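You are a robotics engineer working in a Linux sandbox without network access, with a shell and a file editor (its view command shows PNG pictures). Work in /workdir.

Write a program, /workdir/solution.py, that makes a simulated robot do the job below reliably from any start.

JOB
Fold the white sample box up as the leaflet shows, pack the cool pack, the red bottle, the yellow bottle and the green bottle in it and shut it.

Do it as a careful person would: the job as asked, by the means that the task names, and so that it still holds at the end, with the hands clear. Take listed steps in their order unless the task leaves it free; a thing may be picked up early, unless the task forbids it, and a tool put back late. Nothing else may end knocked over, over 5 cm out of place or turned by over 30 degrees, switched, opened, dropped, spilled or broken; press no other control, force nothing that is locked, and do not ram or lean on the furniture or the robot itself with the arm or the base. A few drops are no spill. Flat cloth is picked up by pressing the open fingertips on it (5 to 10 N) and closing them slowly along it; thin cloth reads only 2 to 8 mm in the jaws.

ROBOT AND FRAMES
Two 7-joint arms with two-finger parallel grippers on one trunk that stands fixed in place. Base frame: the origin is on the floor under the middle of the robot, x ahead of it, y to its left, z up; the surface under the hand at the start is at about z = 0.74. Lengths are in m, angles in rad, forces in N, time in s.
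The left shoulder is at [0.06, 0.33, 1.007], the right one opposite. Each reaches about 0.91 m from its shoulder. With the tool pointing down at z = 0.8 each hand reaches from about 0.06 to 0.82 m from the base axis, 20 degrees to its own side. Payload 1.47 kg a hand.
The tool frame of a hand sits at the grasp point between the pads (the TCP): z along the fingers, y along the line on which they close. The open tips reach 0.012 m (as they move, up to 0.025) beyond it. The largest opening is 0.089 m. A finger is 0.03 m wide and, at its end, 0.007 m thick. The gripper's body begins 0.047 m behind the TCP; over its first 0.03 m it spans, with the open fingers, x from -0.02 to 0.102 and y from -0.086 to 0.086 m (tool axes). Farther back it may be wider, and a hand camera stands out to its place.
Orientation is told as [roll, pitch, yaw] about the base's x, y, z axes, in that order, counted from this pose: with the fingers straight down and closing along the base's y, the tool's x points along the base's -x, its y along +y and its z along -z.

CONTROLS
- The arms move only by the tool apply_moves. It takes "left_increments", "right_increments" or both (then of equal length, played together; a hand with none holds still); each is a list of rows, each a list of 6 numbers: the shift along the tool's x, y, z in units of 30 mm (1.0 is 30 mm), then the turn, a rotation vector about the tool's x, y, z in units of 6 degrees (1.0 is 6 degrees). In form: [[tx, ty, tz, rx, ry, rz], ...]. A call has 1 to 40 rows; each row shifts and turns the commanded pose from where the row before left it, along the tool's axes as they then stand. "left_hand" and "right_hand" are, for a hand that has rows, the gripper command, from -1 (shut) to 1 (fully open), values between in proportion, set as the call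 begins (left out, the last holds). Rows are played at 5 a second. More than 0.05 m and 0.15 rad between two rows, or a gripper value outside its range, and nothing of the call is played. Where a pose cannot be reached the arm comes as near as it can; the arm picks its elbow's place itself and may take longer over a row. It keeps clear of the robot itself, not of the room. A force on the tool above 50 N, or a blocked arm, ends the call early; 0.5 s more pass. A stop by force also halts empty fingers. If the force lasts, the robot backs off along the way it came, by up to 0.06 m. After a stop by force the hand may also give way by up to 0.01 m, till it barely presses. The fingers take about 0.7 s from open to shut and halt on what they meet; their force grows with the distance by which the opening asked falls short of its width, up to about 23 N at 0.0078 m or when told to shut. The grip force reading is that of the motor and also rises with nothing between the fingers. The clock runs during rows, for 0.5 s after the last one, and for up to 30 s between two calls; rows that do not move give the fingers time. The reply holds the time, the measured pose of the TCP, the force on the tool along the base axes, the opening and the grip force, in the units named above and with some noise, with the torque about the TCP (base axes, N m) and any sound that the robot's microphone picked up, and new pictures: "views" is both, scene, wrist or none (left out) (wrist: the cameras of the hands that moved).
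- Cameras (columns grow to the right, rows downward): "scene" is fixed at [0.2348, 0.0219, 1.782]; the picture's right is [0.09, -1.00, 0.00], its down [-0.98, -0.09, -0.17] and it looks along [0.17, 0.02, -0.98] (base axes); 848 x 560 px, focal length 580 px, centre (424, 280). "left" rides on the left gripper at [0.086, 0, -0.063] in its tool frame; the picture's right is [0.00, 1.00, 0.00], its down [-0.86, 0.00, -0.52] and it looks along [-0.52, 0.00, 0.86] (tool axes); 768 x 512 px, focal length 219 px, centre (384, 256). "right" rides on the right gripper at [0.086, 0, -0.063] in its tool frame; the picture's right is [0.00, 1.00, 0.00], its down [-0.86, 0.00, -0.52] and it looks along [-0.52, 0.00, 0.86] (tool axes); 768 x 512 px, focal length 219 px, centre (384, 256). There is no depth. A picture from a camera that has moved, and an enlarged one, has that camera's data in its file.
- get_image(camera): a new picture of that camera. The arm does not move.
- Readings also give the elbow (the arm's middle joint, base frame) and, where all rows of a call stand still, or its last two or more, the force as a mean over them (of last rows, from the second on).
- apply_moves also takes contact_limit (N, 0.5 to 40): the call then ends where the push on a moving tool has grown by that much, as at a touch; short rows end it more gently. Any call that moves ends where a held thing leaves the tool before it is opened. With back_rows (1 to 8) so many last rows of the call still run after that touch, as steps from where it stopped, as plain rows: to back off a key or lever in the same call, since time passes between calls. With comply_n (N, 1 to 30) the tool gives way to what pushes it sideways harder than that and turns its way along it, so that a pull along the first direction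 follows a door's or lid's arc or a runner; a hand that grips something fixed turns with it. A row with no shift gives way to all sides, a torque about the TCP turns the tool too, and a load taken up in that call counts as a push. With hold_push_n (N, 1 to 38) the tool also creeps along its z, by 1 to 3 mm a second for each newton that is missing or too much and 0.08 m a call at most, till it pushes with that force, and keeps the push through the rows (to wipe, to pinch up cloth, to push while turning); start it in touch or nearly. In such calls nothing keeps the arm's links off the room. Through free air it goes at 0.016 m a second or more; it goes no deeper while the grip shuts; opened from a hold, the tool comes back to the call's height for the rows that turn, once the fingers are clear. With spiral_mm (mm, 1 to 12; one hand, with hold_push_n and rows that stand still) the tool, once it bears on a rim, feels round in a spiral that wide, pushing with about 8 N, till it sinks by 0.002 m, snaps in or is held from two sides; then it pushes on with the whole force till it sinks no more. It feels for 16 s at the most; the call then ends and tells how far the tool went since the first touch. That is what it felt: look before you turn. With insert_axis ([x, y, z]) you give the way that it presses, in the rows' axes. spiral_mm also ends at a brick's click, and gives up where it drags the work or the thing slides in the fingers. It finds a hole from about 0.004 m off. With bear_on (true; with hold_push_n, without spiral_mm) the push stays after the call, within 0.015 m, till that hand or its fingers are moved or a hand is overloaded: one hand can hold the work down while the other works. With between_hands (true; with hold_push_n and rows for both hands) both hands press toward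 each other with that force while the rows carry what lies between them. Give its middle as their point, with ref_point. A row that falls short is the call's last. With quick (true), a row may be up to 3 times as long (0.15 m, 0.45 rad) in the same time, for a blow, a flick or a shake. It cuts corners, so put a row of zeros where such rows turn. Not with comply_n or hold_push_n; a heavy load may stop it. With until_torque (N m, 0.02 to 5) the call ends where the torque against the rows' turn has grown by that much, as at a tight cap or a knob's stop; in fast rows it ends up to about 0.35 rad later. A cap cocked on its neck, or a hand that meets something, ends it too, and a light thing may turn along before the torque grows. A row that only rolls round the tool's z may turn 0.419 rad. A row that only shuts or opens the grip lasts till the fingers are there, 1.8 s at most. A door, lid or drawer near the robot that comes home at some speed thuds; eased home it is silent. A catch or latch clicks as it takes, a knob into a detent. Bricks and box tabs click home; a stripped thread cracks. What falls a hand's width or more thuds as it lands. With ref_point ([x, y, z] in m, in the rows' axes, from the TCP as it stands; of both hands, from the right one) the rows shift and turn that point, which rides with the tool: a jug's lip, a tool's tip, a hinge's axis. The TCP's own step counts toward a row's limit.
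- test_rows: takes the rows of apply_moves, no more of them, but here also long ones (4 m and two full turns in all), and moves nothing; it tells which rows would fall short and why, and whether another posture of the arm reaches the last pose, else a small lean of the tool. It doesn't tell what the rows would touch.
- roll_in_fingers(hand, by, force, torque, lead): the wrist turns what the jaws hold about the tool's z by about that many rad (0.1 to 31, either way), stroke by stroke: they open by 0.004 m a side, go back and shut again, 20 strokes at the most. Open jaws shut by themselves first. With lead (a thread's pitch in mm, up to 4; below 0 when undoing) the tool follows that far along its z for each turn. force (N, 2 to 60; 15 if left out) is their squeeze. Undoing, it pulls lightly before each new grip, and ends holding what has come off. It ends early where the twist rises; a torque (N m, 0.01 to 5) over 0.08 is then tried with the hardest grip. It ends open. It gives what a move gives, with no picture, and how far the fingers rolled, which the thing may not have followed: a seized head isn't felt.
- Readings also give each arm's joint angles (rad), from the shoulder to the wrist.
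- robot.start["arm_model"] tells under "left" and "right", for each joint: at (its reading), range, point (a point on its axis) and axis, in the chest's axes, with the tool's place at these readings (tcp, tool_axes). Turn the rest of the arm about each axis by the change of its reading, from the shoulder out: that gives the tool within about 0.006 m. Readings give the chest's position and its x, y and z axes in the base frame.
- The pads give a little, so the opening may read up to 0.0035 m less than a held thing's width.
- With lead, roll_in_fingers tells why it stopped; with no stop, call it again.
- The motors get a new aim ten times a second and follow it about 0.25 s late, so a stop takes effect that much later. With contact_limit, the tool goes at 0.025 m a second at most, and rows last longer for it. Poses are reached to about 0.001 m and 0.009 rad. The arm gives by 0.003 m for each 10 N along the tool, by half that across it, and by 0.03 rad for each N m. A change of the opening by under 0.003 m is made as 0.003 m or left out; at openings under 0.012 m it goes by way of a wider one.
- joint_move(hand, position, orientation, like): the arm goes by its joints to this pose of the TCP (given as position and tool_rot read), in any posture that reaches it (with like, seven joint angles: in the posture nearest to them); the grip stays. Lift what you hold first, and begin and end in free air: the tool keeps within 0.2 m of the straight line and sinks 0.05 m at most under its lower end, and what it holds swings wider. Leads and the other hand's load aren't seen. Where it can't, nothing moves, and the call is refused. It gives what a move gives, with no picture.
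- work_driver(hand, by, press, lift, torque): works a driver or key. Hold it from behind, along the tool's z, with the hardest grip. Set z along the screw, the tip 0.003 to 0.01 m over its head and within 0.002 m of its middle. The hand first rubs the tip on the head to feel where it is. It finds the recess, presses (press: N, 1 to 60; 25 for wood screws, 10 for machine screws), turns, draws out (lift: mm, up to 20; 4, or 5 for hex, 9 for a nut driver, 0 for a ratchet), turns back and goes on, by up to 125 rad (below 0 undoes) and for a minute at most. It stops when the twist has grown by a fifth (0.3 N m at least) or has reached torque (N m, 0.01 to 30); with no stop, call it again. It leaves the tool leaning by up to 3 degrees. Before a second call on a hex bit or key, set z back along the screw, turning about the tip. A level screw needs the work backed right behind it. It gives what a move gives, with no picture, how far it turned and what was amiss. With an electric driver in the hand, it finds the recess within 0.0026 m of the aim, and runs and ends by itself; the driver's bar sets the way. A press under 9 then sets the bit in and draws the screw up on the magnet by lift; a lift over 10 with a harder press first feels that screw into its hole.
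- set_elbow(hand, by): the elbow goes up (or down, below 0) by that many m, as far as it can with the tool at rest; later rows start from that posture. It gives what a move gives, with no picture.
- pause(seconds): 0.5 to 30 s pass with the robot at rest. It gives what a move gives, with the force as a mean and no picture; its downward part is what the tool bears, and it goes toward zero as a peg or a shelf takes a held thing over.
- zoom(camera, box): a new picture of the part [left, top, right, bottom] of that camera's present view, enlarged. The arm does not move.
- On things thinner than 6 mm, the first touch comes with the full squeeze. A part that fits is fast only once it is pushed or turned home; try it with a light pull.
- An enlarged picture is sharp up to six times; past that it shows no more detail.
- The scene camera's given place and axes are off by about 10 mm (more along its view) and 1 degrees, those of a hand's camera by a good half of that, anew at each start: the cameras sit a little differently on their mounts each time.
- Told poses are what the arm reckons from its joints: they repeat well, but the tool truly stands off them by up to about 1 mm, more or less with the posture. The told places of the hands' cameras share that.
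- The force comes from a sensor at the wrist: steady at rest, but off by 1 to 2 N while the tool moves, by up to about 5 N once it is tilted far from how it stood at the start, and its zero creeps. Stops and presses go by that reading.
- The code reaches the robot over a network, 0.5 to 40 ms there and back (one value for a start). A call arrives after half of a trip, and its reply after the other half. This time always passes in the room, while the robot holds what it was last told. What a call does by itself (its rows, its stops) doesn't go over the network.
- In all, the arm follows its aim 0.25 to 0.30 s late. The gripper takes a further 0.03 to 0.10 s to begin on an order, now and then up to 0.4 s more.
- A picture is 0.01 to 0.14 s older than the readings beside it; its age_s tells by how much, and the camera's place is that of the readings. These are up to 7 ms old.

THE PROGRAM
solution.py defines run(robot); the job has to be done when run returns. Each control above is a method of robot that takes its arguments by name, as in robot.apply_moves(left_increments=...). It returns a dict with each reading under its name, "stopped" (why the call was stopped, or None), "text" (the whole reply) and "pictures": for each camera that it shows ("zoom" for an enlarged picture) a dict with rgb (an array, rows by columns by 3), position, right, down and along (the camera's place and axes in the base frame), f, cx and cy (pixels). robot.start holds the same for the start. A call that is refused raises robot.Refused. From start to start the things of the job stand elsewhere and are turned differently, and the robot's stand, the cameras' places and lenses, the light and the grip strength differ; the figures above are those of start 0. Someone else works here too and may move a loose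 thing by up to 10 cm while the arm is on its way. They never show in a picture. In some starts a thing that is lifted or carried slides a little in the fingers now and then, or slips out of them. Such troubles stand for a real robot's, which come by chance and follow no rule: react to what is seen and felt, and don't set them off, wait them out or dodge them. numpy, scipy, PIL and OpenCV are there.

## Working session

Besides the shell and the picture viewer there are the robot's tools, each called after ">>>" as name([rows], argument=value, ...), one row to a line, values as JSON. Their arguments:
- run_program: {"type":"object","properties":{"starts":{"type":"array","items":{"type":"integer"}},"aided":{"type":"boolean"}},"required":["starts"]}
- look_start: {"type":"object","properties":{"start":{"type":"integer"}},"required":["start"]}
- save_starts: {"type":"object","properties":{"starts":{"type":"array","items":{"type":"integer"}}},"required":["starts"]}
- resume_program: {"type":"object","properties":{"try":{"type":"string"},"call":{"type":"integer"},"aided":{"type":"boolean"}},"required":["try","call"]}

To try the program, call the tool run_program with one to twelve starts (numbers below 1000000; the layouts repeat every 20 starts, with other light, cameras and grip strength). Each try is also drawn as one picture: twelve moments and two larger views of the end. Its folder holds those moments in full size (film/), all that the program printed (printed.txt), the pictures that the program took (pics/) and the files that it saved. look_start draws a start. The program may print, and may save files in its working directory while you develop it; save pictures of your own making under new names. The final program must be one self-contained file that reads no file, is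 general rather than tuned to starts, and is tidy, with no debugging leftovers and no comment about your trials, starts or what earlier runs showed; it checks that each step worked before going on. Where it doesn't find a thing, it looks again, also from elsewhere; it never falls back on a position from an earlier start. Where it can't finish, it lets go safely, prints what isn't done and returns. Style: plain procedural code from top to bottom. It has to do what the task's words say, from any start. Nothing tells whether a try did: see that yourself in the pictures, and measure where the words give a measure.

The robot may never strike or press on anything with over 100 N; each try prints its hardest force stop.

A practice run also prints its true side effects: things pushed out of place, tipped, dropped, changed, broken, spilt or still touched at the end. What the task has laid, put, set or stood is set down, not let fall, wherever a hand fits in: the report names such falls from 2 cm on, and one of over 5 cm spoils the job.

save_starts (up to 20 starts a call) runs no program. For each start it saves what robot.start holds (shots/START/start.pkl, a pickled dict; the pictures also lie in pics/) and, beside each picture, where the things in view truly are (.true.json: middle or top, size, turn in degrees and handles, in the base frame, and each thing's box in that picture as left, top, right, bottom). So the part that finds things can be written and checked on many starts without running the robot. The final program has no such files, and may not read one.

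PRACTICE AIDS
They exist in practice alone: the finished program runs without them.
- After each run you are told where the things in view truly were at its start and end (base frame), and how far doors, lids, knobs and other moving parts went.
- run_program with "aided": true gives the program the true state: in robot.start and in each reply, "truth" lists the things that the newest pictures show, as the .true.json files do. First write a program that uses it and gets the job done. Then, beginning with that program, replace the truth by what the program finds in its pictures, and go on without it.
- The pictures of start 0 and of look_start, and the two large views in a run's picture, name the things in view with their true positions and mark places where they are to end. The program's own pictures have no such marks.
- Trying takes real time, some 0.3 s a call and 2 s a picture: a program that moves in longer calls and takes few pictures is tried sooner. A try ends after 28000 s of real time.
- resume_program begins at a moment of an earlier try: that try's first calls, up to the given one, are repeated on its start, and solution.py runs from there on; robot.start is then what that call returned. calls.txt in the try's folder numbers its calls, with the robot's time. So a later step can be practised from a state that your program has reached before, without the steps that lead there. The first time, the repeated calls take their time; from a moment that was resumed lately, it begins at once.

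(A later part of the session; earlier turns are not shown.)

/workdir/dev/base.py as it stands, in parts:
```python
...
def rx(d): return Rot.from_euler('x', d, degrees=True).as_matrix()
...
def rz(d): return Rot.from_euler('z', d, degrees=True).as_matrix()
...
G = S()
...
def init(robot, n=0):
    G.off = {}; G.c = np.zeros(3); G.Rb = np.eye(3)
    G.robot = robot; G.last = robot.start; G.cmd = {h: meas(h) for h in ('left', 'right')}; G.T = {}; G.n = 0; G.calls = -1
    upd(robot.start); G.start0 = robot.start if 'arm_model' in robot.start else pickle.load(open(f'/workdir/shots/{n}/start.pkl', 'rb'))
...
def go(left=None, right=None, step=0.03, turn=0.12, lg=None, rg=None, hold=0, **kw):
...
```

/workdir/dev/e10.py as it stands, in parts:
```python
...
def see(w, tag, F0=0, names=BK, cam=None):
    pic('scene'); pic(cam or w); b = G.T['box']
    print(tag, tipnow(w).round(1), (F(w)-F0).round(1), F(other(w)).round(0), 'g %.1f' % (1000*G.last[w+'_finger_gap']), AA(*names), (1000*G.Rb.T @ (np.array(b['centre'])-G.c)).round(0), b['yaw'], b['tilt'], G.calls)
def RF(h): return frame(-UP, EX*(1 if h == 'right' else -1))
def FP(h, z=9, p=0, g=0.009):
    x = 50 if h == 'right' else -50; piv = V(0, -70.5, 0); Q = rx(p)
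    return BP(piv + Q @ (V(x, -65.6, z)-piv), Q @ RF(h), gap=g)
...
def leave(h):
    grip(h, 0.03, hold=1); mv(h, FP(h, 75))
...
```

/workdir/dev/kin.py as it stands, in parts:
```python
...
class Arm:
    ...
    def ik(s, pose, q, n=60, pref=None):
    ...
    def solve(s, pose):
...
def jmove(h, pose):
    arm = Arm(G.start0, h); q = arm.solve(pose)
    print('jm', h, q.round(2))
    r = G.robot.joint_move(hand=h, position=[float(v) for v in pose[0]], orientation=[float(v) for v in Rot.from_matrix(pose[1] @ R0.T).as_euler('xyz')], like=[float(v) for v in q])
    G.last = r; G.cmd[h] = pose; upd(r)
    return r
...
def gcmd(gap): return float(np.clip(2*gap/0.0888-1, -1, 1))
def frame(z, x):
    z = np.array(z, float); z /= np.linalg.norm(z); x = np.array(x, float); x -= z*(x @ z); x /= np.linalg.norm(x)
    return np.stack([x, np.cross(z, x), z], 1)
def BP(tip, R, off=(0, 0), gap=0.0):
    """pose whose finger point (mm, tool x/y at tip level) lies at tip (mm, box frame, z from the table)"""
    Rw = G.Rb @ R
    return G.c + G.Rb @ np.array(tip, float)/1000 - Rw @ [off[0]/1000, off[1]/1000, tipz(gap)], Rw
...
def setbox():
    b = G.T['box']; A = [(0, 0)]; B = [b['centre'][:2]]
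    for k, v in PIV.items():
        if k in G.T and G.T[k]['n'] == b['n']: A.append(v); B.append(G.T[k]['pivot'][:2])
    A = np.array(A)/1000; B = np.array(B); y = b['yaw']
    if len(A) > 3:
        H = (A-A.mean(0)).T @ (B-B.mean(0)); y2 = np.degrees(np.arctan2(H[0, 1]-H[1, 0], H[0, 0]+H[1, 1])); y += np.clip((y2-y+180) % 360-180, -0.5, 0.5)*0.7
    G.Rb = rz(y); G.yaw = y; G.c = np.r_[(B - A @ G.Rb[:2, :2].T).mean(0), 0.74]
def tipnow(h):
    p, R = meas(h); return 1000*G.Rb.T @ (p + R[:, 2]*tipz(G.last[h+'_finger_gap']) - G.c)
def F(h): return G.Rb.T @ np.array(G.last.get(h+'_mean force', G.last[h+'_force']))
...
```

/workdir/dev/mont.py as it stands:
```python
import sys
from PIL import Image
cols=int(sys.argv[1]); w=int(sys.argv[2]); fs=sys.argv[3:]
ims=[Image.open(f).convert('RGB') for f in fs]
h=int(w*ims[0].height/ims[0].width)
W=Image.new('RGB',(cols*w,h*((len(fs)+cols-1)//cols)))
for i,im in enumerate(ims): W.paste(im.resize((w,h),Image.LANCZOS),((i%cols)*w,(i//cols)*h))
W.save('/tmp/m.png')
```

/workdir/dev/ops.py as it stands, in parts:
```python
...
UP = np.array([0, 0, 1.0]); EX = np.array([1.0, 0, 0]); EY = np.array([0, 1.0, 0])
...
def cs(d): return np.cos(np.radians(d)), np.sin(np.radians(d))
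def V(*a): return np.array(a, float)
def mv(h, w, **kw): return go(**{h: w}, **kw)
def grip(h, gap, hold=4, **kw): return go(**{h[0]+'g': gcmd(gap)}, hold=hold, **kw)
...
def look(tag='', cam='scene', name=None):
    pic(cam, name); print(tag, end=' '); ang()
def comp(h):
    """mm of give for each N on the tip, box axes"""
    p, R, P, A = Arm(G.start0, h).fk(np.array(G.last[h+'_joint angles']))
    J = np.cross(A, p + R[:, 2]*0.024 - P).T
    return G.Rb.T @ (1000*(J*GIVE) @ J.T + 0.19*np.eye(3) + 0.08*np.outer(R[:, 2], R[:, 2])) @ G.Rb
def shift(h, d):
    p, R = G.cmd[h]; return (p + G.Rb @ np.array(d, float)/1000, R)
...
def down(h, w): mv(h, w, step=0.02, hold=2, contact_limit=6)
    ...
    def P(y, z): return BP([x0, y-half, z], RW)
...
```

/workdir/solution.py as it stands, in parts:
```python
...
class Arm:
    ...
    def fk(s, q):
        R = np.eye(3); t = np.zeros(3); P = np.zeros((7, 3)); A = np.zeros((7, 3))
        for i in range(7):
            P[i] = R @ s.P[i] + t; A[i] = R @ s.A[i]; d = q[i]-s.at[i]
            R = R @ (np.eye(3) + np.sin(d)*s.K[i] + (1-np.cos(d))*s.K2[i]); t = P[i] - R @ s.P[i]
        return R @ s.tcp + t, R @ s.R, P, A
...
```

```bash
cd /workdir; cat dev/ops.py; cat dev/e10.py
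```

```text
QUIET = True
UP = np.array([0, 0, 1.0]); EX = np.array([1.0, 0, 0]); EY = np.array([0, 1.0, 0])
GIVE = np.array([0.9, 0.78, 1.05, 1.25, 0.8, 1.2, 1.0])*1e-3
def unit(v): v = np.array(v, float); return v/np.linalg.norm(v)
def axrot(a, d): return Rot.from_rotvec(unit(a)*np.radians(d)).as_matrix()
def cs(d): return np.cos(np.radians(d)), np.sin(np.radians(d))
def V(*a): return np.array(a, float)
def mv(h, w, **kw): return go(**{h: w}, **kw)
def grip(h, gap, hold=4, **kw): return go(**{h[0]+'g': gcmd(gap)}, hold=hold, **kw)
def other(h): return 'left' if h == 'right' else 'right'
def look(tag='', cam='scene', name=None):
    pic(cam, name); print(tag, end=' '); ang()
def comp(h):
    """mm of give for each N on the tip, box axes"""
    p, R, P, A = Arm(G.start0, h).fk(np.array(G.last[h+'_joint angles']))
    J = np.cross(A, p + R[:, 2]*0.024 - P).T
    return G.Rb.T @ (1000*(J*GIVE) @ J.T + 0.19*np.eye(3) + 0.08*np.outer(R[:, 2], R[:, 2])) @ G.Rb
def shift(h, d):
    p, R = G.cmd[h]; return (p + G.Rb @ np.array(d, float)/1000, R)
def reach(R, m): return 15*abs(m @ R[:, 0]) + 7*abs(m @ R[:, 1])
def press(h, xy, R, force=25, z=3.4):
    t = V(*xy, z+reach(R, UP)*0.9)
    down(h, BP(t+UP*8, R)); F0 = F(h)
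    mv(h, [BP(t, R), BP(t - comp(h) @ UP*force, R)], step=0.004, hold=2)
    for i in range(3):
        e = F(h) - F0 - UP*force
        if np.linalg.norm(e) < 3.5: break
        mv(h, shift(h, comp(h) @ e), hold=2)
    G.off[h] = BP(t+UP*1, R)
    print('press', h, i, tipnow(h).round(1), (F(h)-F0).round(1))
def down(h, w): mv(h, w, step=0.02, hold=2, contact_limit=6)
def unpress(h, dz=70):
    p, R = G.off[h]; mv(h, G.off[h], step=0.006); mv(h, (p+UP*dz/1000, R))
def rise(h, dz=100): mv(h, shift(h, UP*dz))
def lift(h, R, hinge, out, L, force, tan, upto, stops=(12.5,), gap=0.0):
    hinge = np.array(hinge, float); out = np.array(out, float)
    e = hinge + out*(L+reach(R, out)+500*gap); e[2] = 0.4
    down(h, BP(e+out*6+UP*5, R, gap=gap)); F0 = F(h); C = comp(h)
    mv(h, [BP(e+out*6-C @ UP*4, R, gap=gap), BP(e-out*3.5-C @ UP*4, R, gap=gap)], step=0.003, hold=2)
    want = out*force + UP*2.5
    for i in range(5):
        d = F(h) - F0 - want; QUIET or print('  pre', (tipnow(h)-e).round(1), (F(h)-F0).round(1))
        if tipnow(h)[2] > 1.8: raise RuntimeError('RODE')
        if tipnow(h)[2] < -0.4: d[2] = max(d[2], 0)
        if abs(d @ out) < 0.15*force and abs(d[2]) < 2.5: break
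        if (F(h)-F0) @ out < 3: mv(h, shift(h, -out*2.5), hold=2)
        else: mv(h, shift(h, C @ d), hold=2)
    t0 = tipnow(h); c0 = 1000*G.Rb.T @ (G.cmd[h][0] + G.cmd[h][1][:, 2]*tipz(gap) - G.c) + C @ (F(h)-F0)
    def axes(a):
        c, s = cs(a); return out*c + UP*s, UP*c - out*s
    def at(a):
        er, et = axes(a)
        return BP(c0 + L*(er-out) - 1.5*(et-UP) - C @ (er*force - et*tan*min(1, a/13)), R, gap=gap)
    a0 = 0
    for a in (*stops, upto):
        mv(h, [at(b) for b in np.arange(a0+2.5, a+0.1, 2.5)], step=0.01, hold=2); a0 = a
        er, et = axes(a); d = tipnow(h) - t0 + out*L; f = F(h)-F0
        QUIET or print('  a', a, 'meas %.1f r %.1f rad %.1f tan %.1f' % (np.degrees(np.arctan2(d[2], d @ out)), np.linalg.norm(d), f @ er, -f @ et))
        c0 = c0 + C @ er*np.clip(f @ er - force, -4, 4)*0.7
    t = tipnow(h)
    mv(h, [BP(t+out*8, R), BP(e+out*5+UP*t[2], R), BP(e+out*5+UP*2.5, R)], step=0.01)
    return F0
def holdR(h): return frame([0.12, 0, -1], [0, 1, 0]) if h == 'left' else frame([-0.22, 0.3, -1], [0, 1, 0])
def fold(w, RW, hinge, out, L, hxy, RH, force=12, tan=4.5, top=168):
    h = other(w); hinge = V(*hinge, 1.5); out = V(*out, 0); half = reach(RW, out)
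    go(**{h: BP([*hxy, 60], RH), w: BP(hinge+out*(L+half+6)+UP*60, RW)})
    press(h, hxy, RH, 30)
    F0 = lift(w, RW, hinge, out, L, force, tan, 45)
    r = L-7
    def at(th):
        c, sn = cs(th)
        if th < 90: return hinge + out*(L*c+1.5*sn+half) + UP*min(r, L*sn-9)
        return hinge + out*(r*c+1.5*sn+half) + UP*(r*sn-1.5*c)
    mv(w, [BP(at(t), RW) for t in range(15, 91, 5)], step=0.012, hold=2); print('  90', tipnow(w).round(1), (F(w)-F0).round(1))
    mv(w, [BP(at(t), RW) for t in np.linspace(100, top, 9)], step=0.012, hold=2); print('  top', tipnow(w).round(1), (F(w)-F0).round(1)); look('held')
    mv(w, [BP(at(t), RW) for t in np.linspace(top, 90, 5)] + [BP(hinge+out*35+UP*(r+3), RW), BP(hinge+out*38+UP*70, RW)], step=0.015); unpress(h); look('free')
def side(s, w):
    fold(w, frame([0, 0, -1], [0, 1, 0]), (96.5*s, 0), (s, 0), 43, (-55 if s > 0 else 30, 15), holdR(other(w)))
def ear(s, t, w, top=170, hxy=None):
    """s: +1 right, t: -1 front / +1 back"""
    h = other(w); hxy = hxy or [-45 if s > 0 else 25, -25*t]; RH = holdR(h); RW = frame(-UP, EY)
    o = V(96.5*s, 65.8*t, 7)
    def at(a, gap=0, r=34):
        c, sn = cs(a); d = c*t*EY - sn*s*EX; m = -sn*t*EY - c*s*EX
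        return o + r*d - m*(1.5+gap+reach(RW, m))
    go(**{h: BP([*hxy, 70], RH), w: BP(at(0, 33)+UP*60, RW)})
    press(h, hxy, RH, 20)
    down(w, BP(at(0, 33), RW)); F0 = F(w)
    mv(w, [BP(at(b), RW) for b in np.arange(0, 41, 10)], step=0.012, hold=2); print('  40', tipnow(w).round(1), (F(w)-F0).round(1)); look('held')
    mv(w, [BP(at(b), RW) for b in np.arange(50, top+1, 10)], step=0.012, hold=2); print('  top', tipnow(w).round(1), (F(w)-F0).round(1)); look('held')
    mv(w, [BP(at(b), RW) for b in np.arange(top, 69, -20)] + [BP(at(70)+UP*70, RW)]); unpress(h); look('free')
def pry(h, R, hinge, out, pt, n, force, tan, upto, stops, auto=False):
    """pt: contact point on the flat card, n: outward normal of the contact"""
    hinge = V(*hinge, 1.5); out = V(*out, 0); n = unit([*n, 0]); L = (V(*pt, 0)-hinge) @ out
    e = V(*pt, 0.4) + n*reach(R, n)
    down(h, BP(e+n*6+UP*5, R)); F0 = F(h); C = comp(h)
    mv(h, [BP(e+n*6-C @ UP*4, R), BP(e-n*3-C @ UP*4, R)], step=0.003, hold=2)
    want = n*force + UP*2.5
    for i in range(5):
        d = F(h) - F0 - want; QUIET or print('  pre', (tipnow(h)-e).round(1), (F(h)-F0).round(1))
        if tipnow(h)[2] > 1.8: raise RuntimeError('RODE')
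        if tipnow(h)[2] < -0.4: d[2] = max(d[2], 0)
        if abs(d @ n) < 0.15*force and abs(d[2]) < 2.5: break
        if (F(h)-F0) @ n < 3: mv(h, shift(h, -n*2.5), hold=2)
        else: mv(h, shift(h, C @ d), hold=2)
    t0 = tipnow(h); c0 = 1000*G.Rb.T @ (G.cmd[h][0] + G.cmd[h][1][:, 2]*tipz(0) - G.c) + C @ (F(h)-F0)
    def axes(a):
        c, s = cs(a); er = out*c + UP*s; return er, UP*c - out*s, n + (n @ out)*(er-out)
    def at(a):
        er, et, m = axes(a)
        return BP(c0 + L*(er-out) - 1.0*(et-UP) - C @ (m*force - et*tan*min(1, a/13)), R)
    a0 = 0
    for a in (*stops, upto):
        er, et, m = axes((a+a0)/2)
        kw = dict(hold_push_n=force, insert_axis=[float(v) for v in -R.T @ m]) if auto else {}
        r = mv(h, [at(b) for b in np.linspace(a0, a, int((a-a0)/2.4)+1)[1:]], step=0.01, hold=2, **kw); a0 = a
        if auto: print(r['text'][:150].replace('\n', ' '), '...', r['text'][-200:].replace('\n', ' '))
        er, et, m = axes(a); d = tipnow(h) - t0 + out*L; f = F(h)-F0
        print('  a', a, 'meas %.1f r %.1f n %.1f tan %.1f' % (np.degrees(np.arctan2(d[2], d @ out)), np.hypot(d[2], d @ out), f @ m, -f @ et), f.round(1))
        if not auto: c0 = c0 + C @ m*np.clip(f @ m - force, -4, 4)*0.8
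    look('pried'); mv(h, shift(h, n*14), step=0.005, hold=2); print('  off', (1000*(meas(h)[0]-G.cmd[h][0])).round(1)); G.cmd[h] = (meas(h)[0], G.cmd[h][1])
    return F0
def front(w='left', x0=-40):
    h = other(w); RW = frame(-UP, -EX); RH = holdR(h); half = 7
    def P(y, z): return BP([x0, y-half, z], RW)
    def see(tag):
        pic(w, 'f'+tag); pic('scene'); a = angles()
        print(tag, tipnow(w).round(1), (F(w)-F0).round(1), 'g %.1f' % (1000*G.last[w+'_finger_gap']), [a.get(k) for k in ('front wall', 'wall top', 'inner wall', 'left side', 'right side', 'left front ear', 'right front ear')])
    n = unit([-1, -0.5, 0]); R1 = frame(-UP, [n[1], -n[0], 0])
    go(**{h: BP([25, -15, 80], RH), w: BP(V(-90.4, -159.3, 80)+n*13, R1)})
    press(h, [25, -15], RH, 32)
    F0 = pry(w, R1, (0, -69), (0, -1), (-90.4, -159.3), n[:2], 11, 3, 50, (12.5,), auto=False); look("lifted")
    if angles()["front wall"] < 10: return
    unpress(h, 10); press(h, [30, 35], RH, 25)
    mv(w, [BP([-110, -175, 60], R1), P(-170, 60)]); down(w, P(-168, 3)); F0 = F(w)
    mv(w, [P(-69-90.3*cs(a)[0]-1.5*cs(a)[1], min(75, 90.3*cs(a)[1]-12)) for a in range(10, 91, 5)], step=0.012, hold=2); see('90')
    for aa in ((10, 20, 30), (40, 50, 60), (70, 80, 90)):
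        mv(w, [P(-69+30*cs(a)[1]-1.5*cs(a)[0], 44.7+30*cs(a)[0]+1.5*cs(a)[1]) for a in aa], step=0.008, hold=2); see('a%d' % aa[-1])
    g = 0.042
    mv(w, BP([x0, -54, 46], RW, gap=g), lg=gcmd(g), step=0.004, hold=3); see('open')
    for z in (36, 24, 12):
        mv(w, BP([x0, -54, z], RW, gap=g), step=0.004, hold=2); see('z%d' % z)
    unpress(h)
    r = go(left=BP([x0, -65.6, 12], RW, gap=g), lg=-1, hold=4); print([k for k in r if 'left' not in k and 'right' not in k]); see('shut')
    grip(w, 0.03); rise(w, 90); see('free')
def drag(h, c1, yaw1, s=-1, cam=1, force=18):
    R = frame(-UP, EX*cam); g = 0.0888; t = V(111*s, 178, 3.4); M = V(0, 0.057, 0)
    jmove(h, BP(t+UP*80, R, gap=g)); mv(h, BP(t+UP*6, R, gap=g), hold=2); F0 = F(h)
    mv(h, BP(t-comp(h) @ UP*force, R, gap=g), step=0.003, hold=2); print('drag press', tipnow(h).round(1), (F(h)-F0).round(1))
    m0 = G.c+G.Rb @ M; y0 = G.yaw; m1 = V(*c1, 0.74)+rz(yaw1) @ M; n = 3; k0 = 0
    for k1 in np.linspace(0, 1, n+1)[1:]:
        W = []; d = comp(h) @ UP*force
        for k in np.linspace(k0, k1, 5)[1:]:
            G.Rb = rz(y0+k*(yaw1-y0)); G.c = m0 + k*(m1-m0) - G.Rb @ M; W.append(BP(t-d, R, gap=g))
        mv(h, W, step=0.012, turn=0.07, hold=2); k0 = k1; print('  ', (tipnow(h)-t).round(1), F(h).round(1))
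    rise(h, 60); look('dragged')
def AA(*n):
    return [G.T['box '+k]['now'] if 'box '+k in G.T and G.T['box '+k]['n'] >= G.calls-1 else None for k in n]
FR = ('front wall', 'wall top', 'inner wall', 'left side', 'right side')
BK = ('back wall', 'lid', 'left lid wing', 'right lid wing', 'lid flap', 'left back ear', 'right back ear')
def see(w, tag, F0=0, names=BK, cam=None):
    pic('scene'); pic(cam or w); b = G.T['box']
    print(tag, tipnow(w).round(1), (F(w)-F0).round(1), F(other(w)).round(0), 'g %.1f' % (1000*G.last[w+'_finger_gap']), AA(*names), (1000*G.Rb.T @ (np.array(b['centre'])-G.c)).round(0), b['yaw'], b['tilt'], G.calls)
def RF(h): return frame(-UP, EX*(1 if h == 'right' else -1))
def FP(h, z=9, p=0, g=0.009):
    x = 50 if h == 'right' else -50; piv = V(0, -70.5, 0); Q = rx(p)
    return BP(piv + Q @ (V(x, -65.6, z)-piv), Q @ RF(h), gap=g)
def take(h):
    mv(h, FP(h, 70), **{h[0]+'g': gcmd(0.035)}); down(h, FP(h)); grip(h, 0, hold=2)
def leave(h):
    grip(h, 0.03, hold=1); mv(h, FP(h, 75))
def backear(s, w):
    RW = frame(-UP, EY); o = V(96.5*s, 65.8, 7); t = 1
    def at(a, gap=0, r=34):
        c, sn = cs(a); d = c*t*EY - sn*s*EX; m = -sn*t*EY - c*s*EX
        return o + r*d - m*(1.5+gap+reach(RW, m))
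    mv(w, BP(at(0, 27)+UP*60, RW), **{w[0]+'g': -1}); down(w, BP(at(0, 27), RW)); F0 = F(w)
    mv(w, [BP(at(b), RW) for b in np.arange(0, 171, 10)], step=0.012, hold=2); see(w, 'ear', F0)
    mv(w, [BP(at(b), RW) for b in np.arange(170, 69, -20)] + [BP(at(70)+UP*70, RW)]); see(w, 'free', F0)
def lidup():
    w = 'left'; RT = frame([0.643, 0, -0.766], EY)
    mv(w, BP([-155, 190, 70], RT)); down(w, BP([-150, 190, 8], RT)); F0 = F(w)
    mv('right', FP('right', p=11), turn=0.05, step=0.006, hold=2); see(w, 'pitch', F0); print(G.T.get('box left lid wing'))
    mv(w, BP([-117, 190, 8], RT), step=0.008, hold=2); see(w, 'under', F0)
    def at(a, x=-117):
        c, s = cs(a); return BP([x, 69+121*c+16*s, 121*s-22*c*c], RT)
    go(left=[at(a) for a in (15, 18, 21, 24)], right=[FP('right', p=p) for p in (8, 5, 2, 0)], step=0.006, hold=2); see(w, 'a24', F0)
    mv('right', shift('right', -comp('right') @ UP*5))
    for aa in ((30, 40, 50), (60, 70, 80), (90, 97, 102)):
        mv(w, [at(a, -117+20*max(0, a-45)/55) for a in aa], step=0.012, hold=2); see(w, 'a%d' % aa[-1], F0)
    mv(w, [at(a, -105) for a in (90, 75, 60, 45)] + [at(42, -150)], step=0.02); mv(w, shift(w, V(0, -40, 100))); see(w, 'free', F0)
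def run(robot):
    init(robot, 6); look(); setbox()
    w = 'right'; RS = frame(-UP, EY)
    mv('left', shift('left', V(-40, 0, 20)))
    mv(w, BP([30, -65.6, 80], RF(w))); down(w, BP([30, -65.6, 50], RF(w))); F0 = F(w)
    r = mv(w, BP(V(30, -65.6, 46.2)-comp(w) @ UP*22, RF(w)), step=0.003, hold=2); see(w, 'seat', F0, FR)
    mv(w, BP([30, -65.6, 48], RF(w)), step=0.005); mv(w, BP([110, 0, 100], RF(w))); see(w, 'free', F0, FR); setbox()
    take('left')
    G.c = V(0.43, 0.22, 0.74); G.Rb = rz(-92)
    go(left=FP('left', 10), right=BP([140, 90, 100], RS), step=0.012, turn=0.06); mv('left', FP('left'), hold=2); see('left', 'moved'); setbox()
    backear(1, 'right')
    go(right=BP([110, -30, 110], RF('right'))); leave('left'); mv('left', BP([-140, 30, 100], RS), lg=-1); take('right')
    backear(-1, 'left'); print('CALL', G.calls)
    lidup()
```

```bash
cd /workdir; cat dev/e9.py; cat dev/e7.py; cat dev/mk.sh; tail -60 runs/032_start6/printed.txt; ls runs/032_start6 runs/032_start6/pics runs/032_start6/film
```

```text
def AA(*n):
    return [G.T['box '+k]['now'] if 'box '+k in G.T and G.T['box '+k]['n'] >= G.calls-1 else None for k in n]
FR = ('front wall', 'wall top', 'inner wall', 'left side', 'right side', 'left front ear', 'right front ear')
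def see(w, tag, F0=0, names=FR, cam=None):
    if cam: pic(cam)
    pic('scene'); b = G.T['box']
    print(tag, tipnow(w).round(1), (F(w)-F0).round(1), F(other(w)).round(0), 'g %.1f' % (1000*G.last[w+'_finger_gap']), AA(*names), (1000*G.Rb.T @ (np.array(b['centre'])-G.c)).round(0), b['yaw'], b['tilt'], G.calls)


def front2(x0=20, yh=-15):
    def W(a, z=7, x=-96.5, gap=0.003):
        piv = V(0, 115, 0); Q = rx(-a); return BP(piv + Q @ (V(x, yh, z)-piv), Q @ frame(-UP, EY), gap=gap)
    def RT(t): return frame([0, cs(t)[1], -cs(t)[0]], EX)
    def P(y, z, t=0): return BP([x0, y, z], RT(t))
    def touch(ye, ze, t, up):
        c, s = cs(t); half = 13 + max(0, up-33)*0.3 if up > 12 else 7
        return P(ye - half*c + up*s, ze - half*s - up*c, t)
    w = 'right'; RS = frame(-UP, EY)
    go(left=W(0, 70, -100), right=BP([135, -30, 70], RS), lg=gcmd(0.05))
    down('left', W(0, 8, -100)); FL = F('left'); F0 = F(w)
    mv('left', W(0, 8), lg=-1, step=0.001, hold=2); see('left', 'pinch', FL)
    down(w, BP([135, -30, 32], RS)); mv(w, BP([103, -30, 32], RS), step=0.008, hold=2); see(w, 'side', F0)
    mv(w, [BP([115, -30, 32], RS), BP([115, -30, 80], RS), P(-185, 70, 30)]); see(w, 'side', F0)
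    down(w, P(-178, 8, 30)); F0 = F(w)
    mv('left', W(11), step=0.006, turn=0.05, hold=2)
    def edge(p, a):
        piv = V(0, 115, 0); return (piv + rx(-p) @ (V(0, -69-90.3*cs(a)[0], 90.3*cs(a)[1])-piv))[1:]
    mv(w, touch(*edge(11, 0), 30, 43), step=0.008, hold=2); see(w, 'under', F0)
    pp = (9.5, 8, 6.5, 5, 3.5, 2, 0)
    go(left=[W(p) for p in pp], right=[touch(*edge(p, 35*(1-p/11)), 30, 43) for p in pp], step=0.005, hold=2); see(w, 'down', F0)
    mv('left', shift('left', -comp('left') @ UP*8), hold=2); see('left', 'hold', FL)
    mv(w, [touch(*edge(0, a), t, u) for a, t, u in ((42, 25, 40), (50, 18, 34), (58, 10, 28), (66, 0, 20))], step=0.008, turn=0.08, hold=2)
    mv(w, [touch(*edge(0, a), 0, 18) for a in (74, 82)] + [P(-77.5, 75)], step=0.008, hold=2); see(w, '90', F0)
def roll(x0=25):
    w = 'right'; RW = frame(-UP, EX); F0 = F(w)*0; C = comp(w)
    def P(y, z, f=(0, 0), g=0.0, t=0): return BP(V(x0, y, z) + C @ V(0, *f), rx(t) @ RW, gap=g)
    def at(a, r): return P(-69+r*cs(a)[1]-1.5*cs(a)[0]-7, 44.7+r*cs(a)[0]+1.5*cs(a)[1], (4*cs(a)[0], -5*cs(a)[1]))
    mv(w, [at(a, r) for a, r in ((10, 32), (20, 34), (30, 37), (40, 40), (50, 43), (60, 46))] + [P(-28, 63, (1, -5))], step=0.008, hold=2); see(w, 'a70', F0, cam=w)
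    def dn(a, fy, fz, t=0, r=33):
        c, s = cs(t); return P(-63.5+r*cs(a)[0]+1.5*cs(a)[1]+7*c, 46-r*cs(a)[1]-7*s, (fy, fz), t=-t)
    mv(w, [P(-27, 54, (-2, -6)), dn(0, -3, -6), dn(20, -4, -12), dn(40, -4, -14), dn(55, -5, -7, 5), dn(64, -5, -4, 10)], step=0.004, turn=0.05, hold=2); see(w, 'd64', F0, cam=w)
    RS = ry(10) @ rx(-12) @ RW
    mv(w, BP(V(x0, -38, 7)+C @ V(0, -4, -3), RS), step=0.003, turn=0.05, hold=2); see(w, 'low', F0, cam=w)
    mv(w, BP(V(x0, -38, 7)+C @ V(0, -1, -18), RS), step=0.003, hold=2); see(w, 'stop', F0, cam=w)
    h = 'left'; RL = ry(-12) @ frame(-UP, -EX)
    grip(h, 0.03); mv(h, shift(h, V(-10, 0, 60))); see(w, 'let go', F0, cam=w); print('CALL', G.calls)
    g = 0.055
    mv(h, BP([-66, -53, 70], RL, gap=g), lg=gcmd(g), hold=2); FL = F(h); print(G.last['left_joint angles'])
    down(h, BP([-62, -53, 10], RL, gap=g)); see(h, 'over', FL, cam=h)
    for g in (0.04, 0.028):
        mv(h, BP([-62, -72+500*g, 10], RL, gap=g), lg=gcmd(g), step=0.004, hold=1)
    see(h, 'hold', FL, cam=h)
    mv(w, [BP(V(x0, -36, 8), RS), BP(V(x0+20, -25, 80), RS)], step=0.01); see(h, 'alone', FL, cam=h)
    mv(h, BP([-62, -65.6, 10], RL, gap=0.01), lg=-1, step=0.003, hold=4); see(h, 'shut', FL, cam=h); print(G.last['left_grasp_force'])
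    grip(h, 0.03); rise(h, 90); see(w, 'free', F0, cam=h)
def run(robot):
    init(robot, 6); look(); setbox()
    G.c = G.c - G.Rb @ V(0, 0.001, 0)
    roll()
def run(robot):
    init(robot); setbox()
    RR = frame([0, 0, -1], [0, 1, 0])
    jmove('left', BP([0, 20, 120], RR))
    drag('left', [0.46, 0.27], -75); setbox()
    mv('left', BP([-60, 0, 120], RR))
    jmove('right', BP([170, 0, 120], RR))
    go(lg=-1, rg=-1, hold=3)
    side(1, 'right'); setbox()
    side(-1, 'left'); setbox()
    ear(-1, -1, 'left'); setbox()
    ear(1, -1, 'right'); setbox()
    print(G.n)
#!/bin/bash
cd /workdir; cat "$@" > solution.py
     {'wall top': 78.0, 'right front ear': 89.5, 'right side': 88.4, 'left front ear': 89.5, 'inner wall': 100.9, 'front wall': 89.4, 'left side': 88.4, 'right back ear': -11.3, 'left back ear': -22.3} [453. 228. 742.] -63.0 0 t 206 call 1
SOUND heard click, click
TEXT ['heard: click, click']
seat [ 30.6 -65.6  46.3] [ 1.1 -1.1 21.5] [0. 0. 0.] g 0.0 [89.7, 84.3, 94.7, 88.8, 88.8] [-0.  0.  1.] -63.0 0 7
free [109.7   0.5  99.5] [0.1 0.2 0.2] [0. 0. 0.] g 0.0 [89.3, 84.7, 94.3, 88.8, 88.8] [-0.  0.  2.] -63.0 0 11
moved [-49.6 -65.5   9.4] [0.4 0.2 0.6] [-0.  1. -0.] g 9.2 [0.2, None, None, 0.0, None, -22.3, -11.3] [0. 0. 2.] -92.0 0 18
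ear [78.3 34.1  7.1] [-2.5  0.1  0.2] [ 2. -0.  0.] g 0.0 [0.3, 0.0, None, 0.0, None, None, 172.0] [ 1. -0.  2.] -93.0 0 23
free [70.7 94.1 75.6] [-0.3  0.  -0.3] [0. 0. 1.] g 0.0 [0.2, 0.0, None, 0.0, None, None, 91.2] [ 0. -0.  2.] -92.0 0 26
ear [-78.9  33.6   6.9] [ 2.9 -0.1  0.4] [-3.  0. -0.] g 0.0 [0.1, None, 0.5, None, None, 172.0, 91.1] [-2. -0.  2.] -91.0 0 38
free [-70.3  94.2  77. ] [ 0.2 -0.1 -0.5] [-0.  0. -1.] g 0.0 [0.1, None, 0.5, None, None, 91.3, 91.1] [ 0. -0.  2.] -92.0 0 41
CALL 41
pitch [-149.2  190.3    6.9] [-0.  -0.   0.1] [-0.  1. -0.] g 0.0 [-0.8, -0.0, 0.5, None, None, 91.2, 91.1] [ 0. -0. 15.] -92.0 11 46
{'name': 'white sample box left lid wing', 'centre': [0.61, 0.322, 0.785], 'handles': [[0.619, 0.332, 0.787]], 'moves': 'turns', 'axis': [0.98, -0.03, 0.17], 'pivot': [0.606, 0.306, 0.785], 'now': 0.5, 'shut_open': [90.0, 0.0], 'n': 46}
under [-116.3  189.9    7.1] [-0.1  0.   0. ] [-0.  1. -0.] g 0.0 [None, -0.0, 0.5, None, 0.1, 91.2, 91.1] [ 0. -0. 15.] -92.0 11 49
a24 [-117.1  186.3   30.2] [-1.3 -0.4 -2.1] [1. 1. 1.] g 0.0 [None, 9.2, 5.2, None, 0.1, 91.2, 91.1] [1. 2. 5.] -93.0 2 52
a50 [-115.1  159.1   82.9] [-2.2  0.8 -1.3] [2. 0. 6.] g 0.0 [44.2, 9.5, 5.0, None, 0.1, 91.2, 91.1] [1. 2. 4.] -93.0 2 56
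a80 [-104.1  105.9  118.1] [-0.4  0.6 -0.3] [ 1. -0.  6.] g 0.0 [73.1, 9.0, 3.9, None, 0.1, 91.2, 91.1] [-1. -1.  3.] -91.0 1 59
a102 [-96.5  59.7 117.5] [-1.   1.8  0.9] [ 1. -1.  5.] g 0.0 [None, 15.0, 1.9, None, 0.1, 91.2, 91.1] [-1. -2.  2.] -91.0 1 62
free [-150.   130.2  169. ] [-0.1 -0.3 -0.1] [-1.  0.  4.] g 0.0 [38.7, None, 1.5, None, 0.1, 91.2, 91.1] [-1. -1.  2.] -92.0 0 66
runs/032_start6:
calls.txt
film
film.png
pics
printed.txt
solution.py

runs/032_start6/film:
00_173s.png
01_192s.png
02_207s.png
03_214s.png
04_228s.png
05_238s.png
06_254s.png
07_268s.png
08_277s.png
09_283s.png
10_287s.png
11_291s.png

runs/032_start6/pics:
162_scene.json
162_scene.png
163_scene.json
163_scene.png
168_scene.json
168_scene.png
169_right.json
169_right.png
172_scene.json
172_scene.png
173_right.json
173_right.png
180_scene.json
180_scene.png
181_left.json
181_left.png
185_scene.json
185_scene.png
186_right.json
186_right.png
188_scene.json
188_scene.png
189_right.json
189_right.png
201_scene.json
201_scene.png
202_left.json
202_left.png
204_scene.json
204_scene.png
205_left.json
205_left.png
209_scene.json
209_scene.png
210_left.json
210_left.png
212_scene.json
212_scene.png
213_left.json
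213_left.png
215_scene.json
215_scene.png
216_left.json
216_left.png
219_scene.json
219_scene.png
220_left.json
220_left.png
222_scene.json
222_scene.png
223_left.json
223_left.png
225_scene.json
225_scene.png
226_left.json
226_left.png
229_scene.json
229_scene.png
230_left.json
230_left.png
```

```bash
cd /workdir; R=runs/032_start6; python3 dev/mont.py 3 600 $R/pics/219_scene.png $R/pics/222_scene.png $R/pics/225_scene.png $R/pics/226_left.png $R/film/10_287s.png $R/film/11_291s.png; tail -30 $R/calls.txt | cut -c1-160
```

```text
166 265.4 s get_image
167 265.4 s get_image
168 267.8 s apply_moves
169 267.9 s get_image
170 267.9 s get_image
171 269.8 s apply_moves
172 273.3 s apply_moves
173 275.1 s apply_moves
174 275.1 s get_image
175 275.1 s get_image
176 277.1 s apply_moves
177 277.2 s get_image
178 277.2 s get_image
179 279.6 s apply_moves
180 279.6 s get_image
181 279.7 s get_image
182 280.5 s apply_moves
183 282.7 s apply_moves
184 282.7 s get_image
185 282.7 s get_image
186 284.9 s apply_moves
187 284.9 s get_image
188 285.0 s get_image
189 287.0 s apply_moves
190 287.0 s get_image
191 287.1 s get_image
192 289.9 s apply_moves
193 291.4 s apply_moves
194 291.4 s get_image
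195 291.5 s get_image
```

View /tmp/m.png

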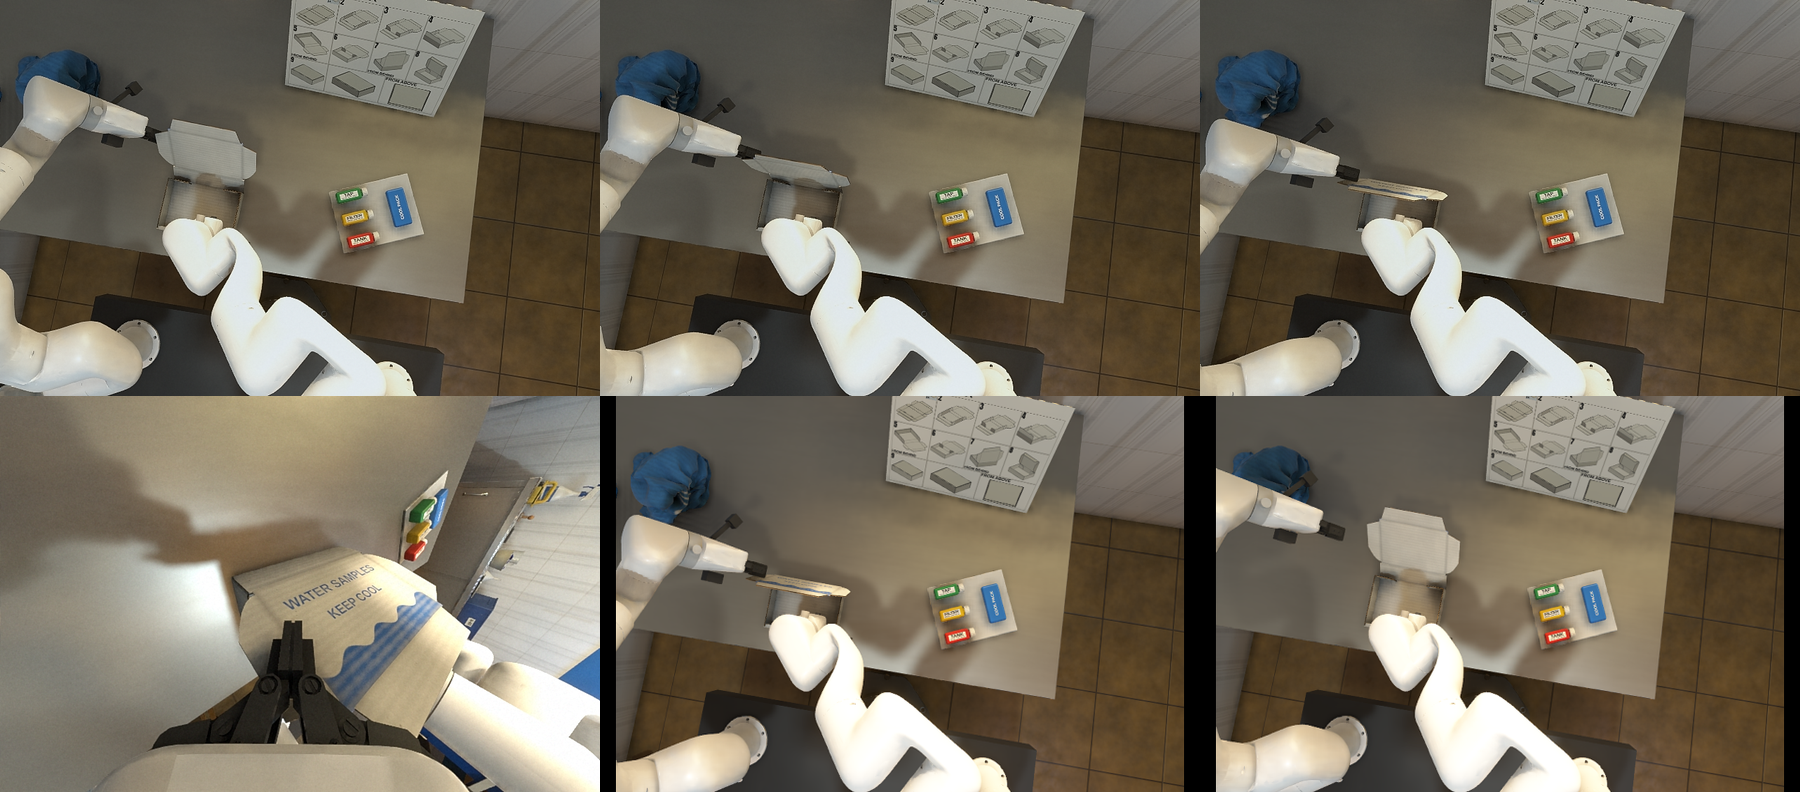

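```bash
cd /workdir; python3 - <<'E'
s=open('dev/e10.py').read()
s=s[:s.index('def lidup')]
s+='''
def WP(s, th, x=110.5, z=105, y=69.0, gap=0.003, back=0):
    R = frame([-s*0.643, 0, -0.766], UP); o = V(92*s, 69, 0); Q = rz(-s*th)
    return BP(o + Q @ (V(s*x, y, z)-o-back*R[:, 2]), Q @ R, gap=gap)
def LP(th, back=0, cam=1):
    R = frame([-0.819, 0, -0.574], UP*cam); o = V(0, 69, 172.8); Q = rx(th)
    return BP(o + Q @ (V(62, 0, 19)-back*R[:, 2]), Q @ R, gap=0.003)
def lidup():
    w = 'left'; g = 0.0888
    def at(a, x):
        c, s = cs(a); return WP(-1, 0, x, max(11.5, 140*s-9.6-(138.5-x)*1.19), 69+140*c-44.4, g)
    mv(w, WP(-1, 0, 160, 80, 164.6, g), lg=1); down(w, WP(-1, 0, 155, 12, 164.6, g)); F0 = F(w)
    mv('right', FP('right', p=11), turn=0.05, step=0.006, hold=2); see(w, 'pitch', F0)
    mv(w, at(0, 125), step=0.008, hold=2); see(w, 'under', F0)
    go(left=[at(a, 125) for a in (15, 18, 21, 24)], right=[FP('right', p=p) for p in (8, 5, 2, 0)], step=0.006, hold=2); see(w, 'a24', F0)
    mv('right', shift('right', -comp('right') @ UP*5))
    mv(w, [at(35, 124), at(48, 121), at(60, 119), WP(-1, 0)], step=0.012, hold=2); see(w, 'up', F0)
    grip(w, 0, hold=3); see(w, 'shut', F0)
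def twist(h, P, top, rest):
    F0 = F(h)
    mv(h, [P(a) for a in np.linspace(0, top, 12)[1:]], turn=0.1, hold=2); see(h, 'top', F0); print(G.last[h+'_moment'], G.last[h+'_joint angles'])
    mv(h, [P(a) for a in np.linspace(top, rest, 5)[1:]], hold=2); see(h, 'rest', F0)
def run(robot):
    init(robot, 6); look(); setbox()
    G.c = V(0.43, 0.22, 0.74); G.Rb = rz(-92); print(tipnow('right'))
    G.c = G.c + G.Rb @ V(-0.0003, -0.0003, 0)
    lidup()
    w = 'right'; leave(w); see(w, 'left holds'); print('CALL', G.calls)
    mv(w, [BP([130, -50, 160], RF(w))])
    jmove(w, LP(0, 60)); grip(w, 0.05, hold=0); down(w, LP(0)); see(w, 'at flap'); grip(w, 0, hold=2)
    twist(w, LP, 108, 55); grip(w, 0.03, hold=1); mv(w, LP(55, 70)); see(w, 'flap')
    mv(w, WP(1, 0, back=80), rg=gcmd(0.05)); down(w, WP(1, 0)); see(w, 'at wing'); grip(w, 0, hold=2); print('CALL', G.calls)
    twist(w, lambda a: WP(1, a), 105, 50)
    twist('left', lambda a: WP(-1, a), 105, 50)
    go(lg=gcmd(0.06), rg=gcmd(0.06), hold=2); see(w, 'open')
    go(left=WP(-1, 50, back=80), right=WP(1, 50, back=80)); see(w, 'free')
'''
open('dev/e11.py','w').write(s)
E
cat > /tmp/t.py <<'E'
import sys; sys.path.insert(0,'/workdir')
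from solution import *
G.start0=pickle.load(open('/workdir/shots/6/start.pkl','rb')); G.c=V(0.43,0.22,0.74); G.Rb=rz(-92)
def chain(h, poses, q=None):
    A=Arm(G.start0,h); q=A.solve(poses[0]) if q is None else q; print(h, q.round(2))
    for p in poses[1:]:
        q,e=A.ik(p,q); print('   ',q.round(2), round(e,4))
for cam in (1,-1): chain('right',[LP(0,60,cam)]+[LP(a,0,cam) for a in (0,35,70,108)])
chain('right',[WP(1,a) for a in (0,35,70,105)])
chain('left',[WP(-1,0,155,12,164.6,0.088)]+[WP(-1,a) for a in (0,35,70,105)])
chain('right',[FP('right')])
E
dev/mk.sh dev/base.py dev/kin.py dev/ops.py dev/e11.py; python3 /tmp/t.py
```

```text
right [ 0.58  0.18 -0.    2.03  1.31  0.77 -1.9 ]
    [ 0.63  0.32  0.04  1.94  1.39  0.68 -1.95] 0.0
    [ 1.12  0.25 -0.32  2.08  2.19  0.43 -3.  ] 0.0065
    [ 2.22  1.37 -1.44  2.31  2.99  1.   -3.  ] 0.0001
    [ 2.47  2.01 -1.3   2.3   3.    0.78 -3.  ] 0.145
right [0.56 0.18 0.02 2.03 1.31 0.76 1.24]
    [0.61 0.32 0.06 1.94 1.39 0.67 1.2 ] 0.0
    [0.7  0.25 0.13 2.06 2.21 0.35 0.01] 0.0001
    [ 0.89  0.26 -0.07  2.25  2.95  0.75 -1.15] 0.0
    [ 0.85  0.51 -0.05  2.34  3.    1.46 -1.77] 0.0015
right [ 0.56  0.39  0.11  2.    1.09  0.54 -1.78]
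    [ 0.74  0.36  0.21  2.09  1.47 -0.06 -1.51] 0.0001
    [ 0.94  0.61  0.24  1.71  1.93 -0.66 -1.41] 0.0
    [ 1.06  1.22  0.28  0.63  2.15 -1.35 -1.44] 0.0001
left [-0.43  0.73  0.13  1.7   0.64  1.09 -2.34]
    [-0.47  0.24  0.15  2.13  0.68  1.15 -2.33] 0.0
    [-0.44 -0.05  0.17  2.53  1.11  0.76 -2.13] 0.0
    [-0.28 -0.2   0.35  2.7   1.78  0.26 -1.99] 0.0
    [-1.21 -0.34  1.46  2.47  2.93 -0.1  -2.36] 0.0
right [ 1.13  0.64 -0.12  1.74  0.1   0.77  2.57]
```

```bash
cd /workdir; cat > /tmp/t.py <<'E'
import sys; sys.path.insert(0,'/workdir')
from solution import *
G.start0=pickle.load(open('/workdir/shots/6/start.pkl','rb'))
for h in ('left','right'):
    A=Arm(G.start0,h); p,R,P,Ax=A.fk(np.zeros(7)); print(np.c_[P,Ax,A.lo,A.hi]); print(p,R)
print([k for k in G.start0]); print(G.start0['text'][:1500])
E
python3 /tmp/t.py
```

```text
[[ 0.06    0.3301  1.0069  0.      0.     -1.     -3.0543  3.0543]
 [ 0.06    0.3301  1.0069 -0.0004  1.      0.     -2.0246  2.0595]
 [ 0.06    0.3301  1.2999 -0.0001  0.     -1.     -3.0543  3.0543]
 [ 0.1125  0.3301  1.2999 -0.0005  1.      0.     -0.0524  3.1591]
 [ 0.035   0.33    1.6424 -0.      0.0001 -1.     -3.0543  3.0543]
 [ 0.035   0.33    1.6424 -0.0005  1.      0.0001 -1.6581  3.1067]
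 [-0.041   0.33    1.7394  0.0001  0.0001 -1.     -3.0543  3.0543]]
[-0.041   0.33    1.8892] [[-1.      0.0004 -0.0001]
 [-0.0004 -1.     -0.0001]
 [-0.0001 -0.0001  1.    ]]
[[ 0.0602 -0.3299  1.0069  0.      0.      1.     -3.0543  3.0543]
 [ 0.0602 -0.3299  1.0069 -0.0004  1.      0.     -2.0246  2.0595]
 [ 0.0602 -0.3299  1.2999 -0.0001  0.      1.     -3.0543  3.0543]
 [ 0.1127 -0.3299  1.2999 -0.0004  1.     -0.     -0.0524  3.1591]
 [ 0.0352 -0.3299  1.6423 -0.0001 -0.      1.     -3.0543  3.0543]
 [ 0.0352 -0.3299  1.6423 -0.0004  1.     -0.     -1.6581  3.1067]
 [-0.0408 -0.3299  1.7393 -0.0002  0.      1.     -3.0543  3.0543]]
[-0.0408 -0.3299  1.8891] [[-1.      0.0004 -0.0002]
 [-0.0004 -1.      0.    ]
 [-0.0002  0.      1.    ]]
['stopped', 'text', 'time', 'left_position', 'left_tool_rot', 'left_force', 'left_moment', 'left_finger_gap', 'left_grasp_force', 'left_joint angles', 'left_elbow', 'right_position', 'right_tool_rot', 'right_force', 'right_moment', 'right_finger_gap', 'right_grasp_force', 'right_joint angles', 'right_elbow', 'chest position', 'chest axes', 'pictures', 'arm_model']
time: 0.0
left_position: [0.4426, 0.135, 1.0546]
left_tool_rot: [0.0, 0.0, 0.002]
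left_force: [0.0, 0.1, 0.0]
left_moment: [-0.01, -0.01, 0.0]
left_finger_gap: 0.0888
left_grasp_force: 0.1
left_joint angles: [0.941, -0.187, -0.426, 1.97, -0.079, 1.344, -2.602]
left_elbow: [0.0729, 0.3491, 1.3039]
right_position: [0.4336, -0.3113, 1.0275]
right_tool_rot: [0.0, 0.0, 0.002]
right_force: [-0.1, -0.1, 0.0]
right_moment: [0.02, -0.01, 0.0]
right_finger_gap: 0.0888
right_grasp_force: 0.0
right_joint angles: [-1.131, -0.667, 0.908, 2.189, 0.515, 1.426, 2.716]
right_elbow: [0.0309, -0.1713, 1.2571]
chest position: [0.0001, 0.0001, 1.0069]
chest axes: [[1.0, 0.0004, 0.0], [-0.0004, 1.0, 0.0], [0.0, 0.0, 1.0]]
```

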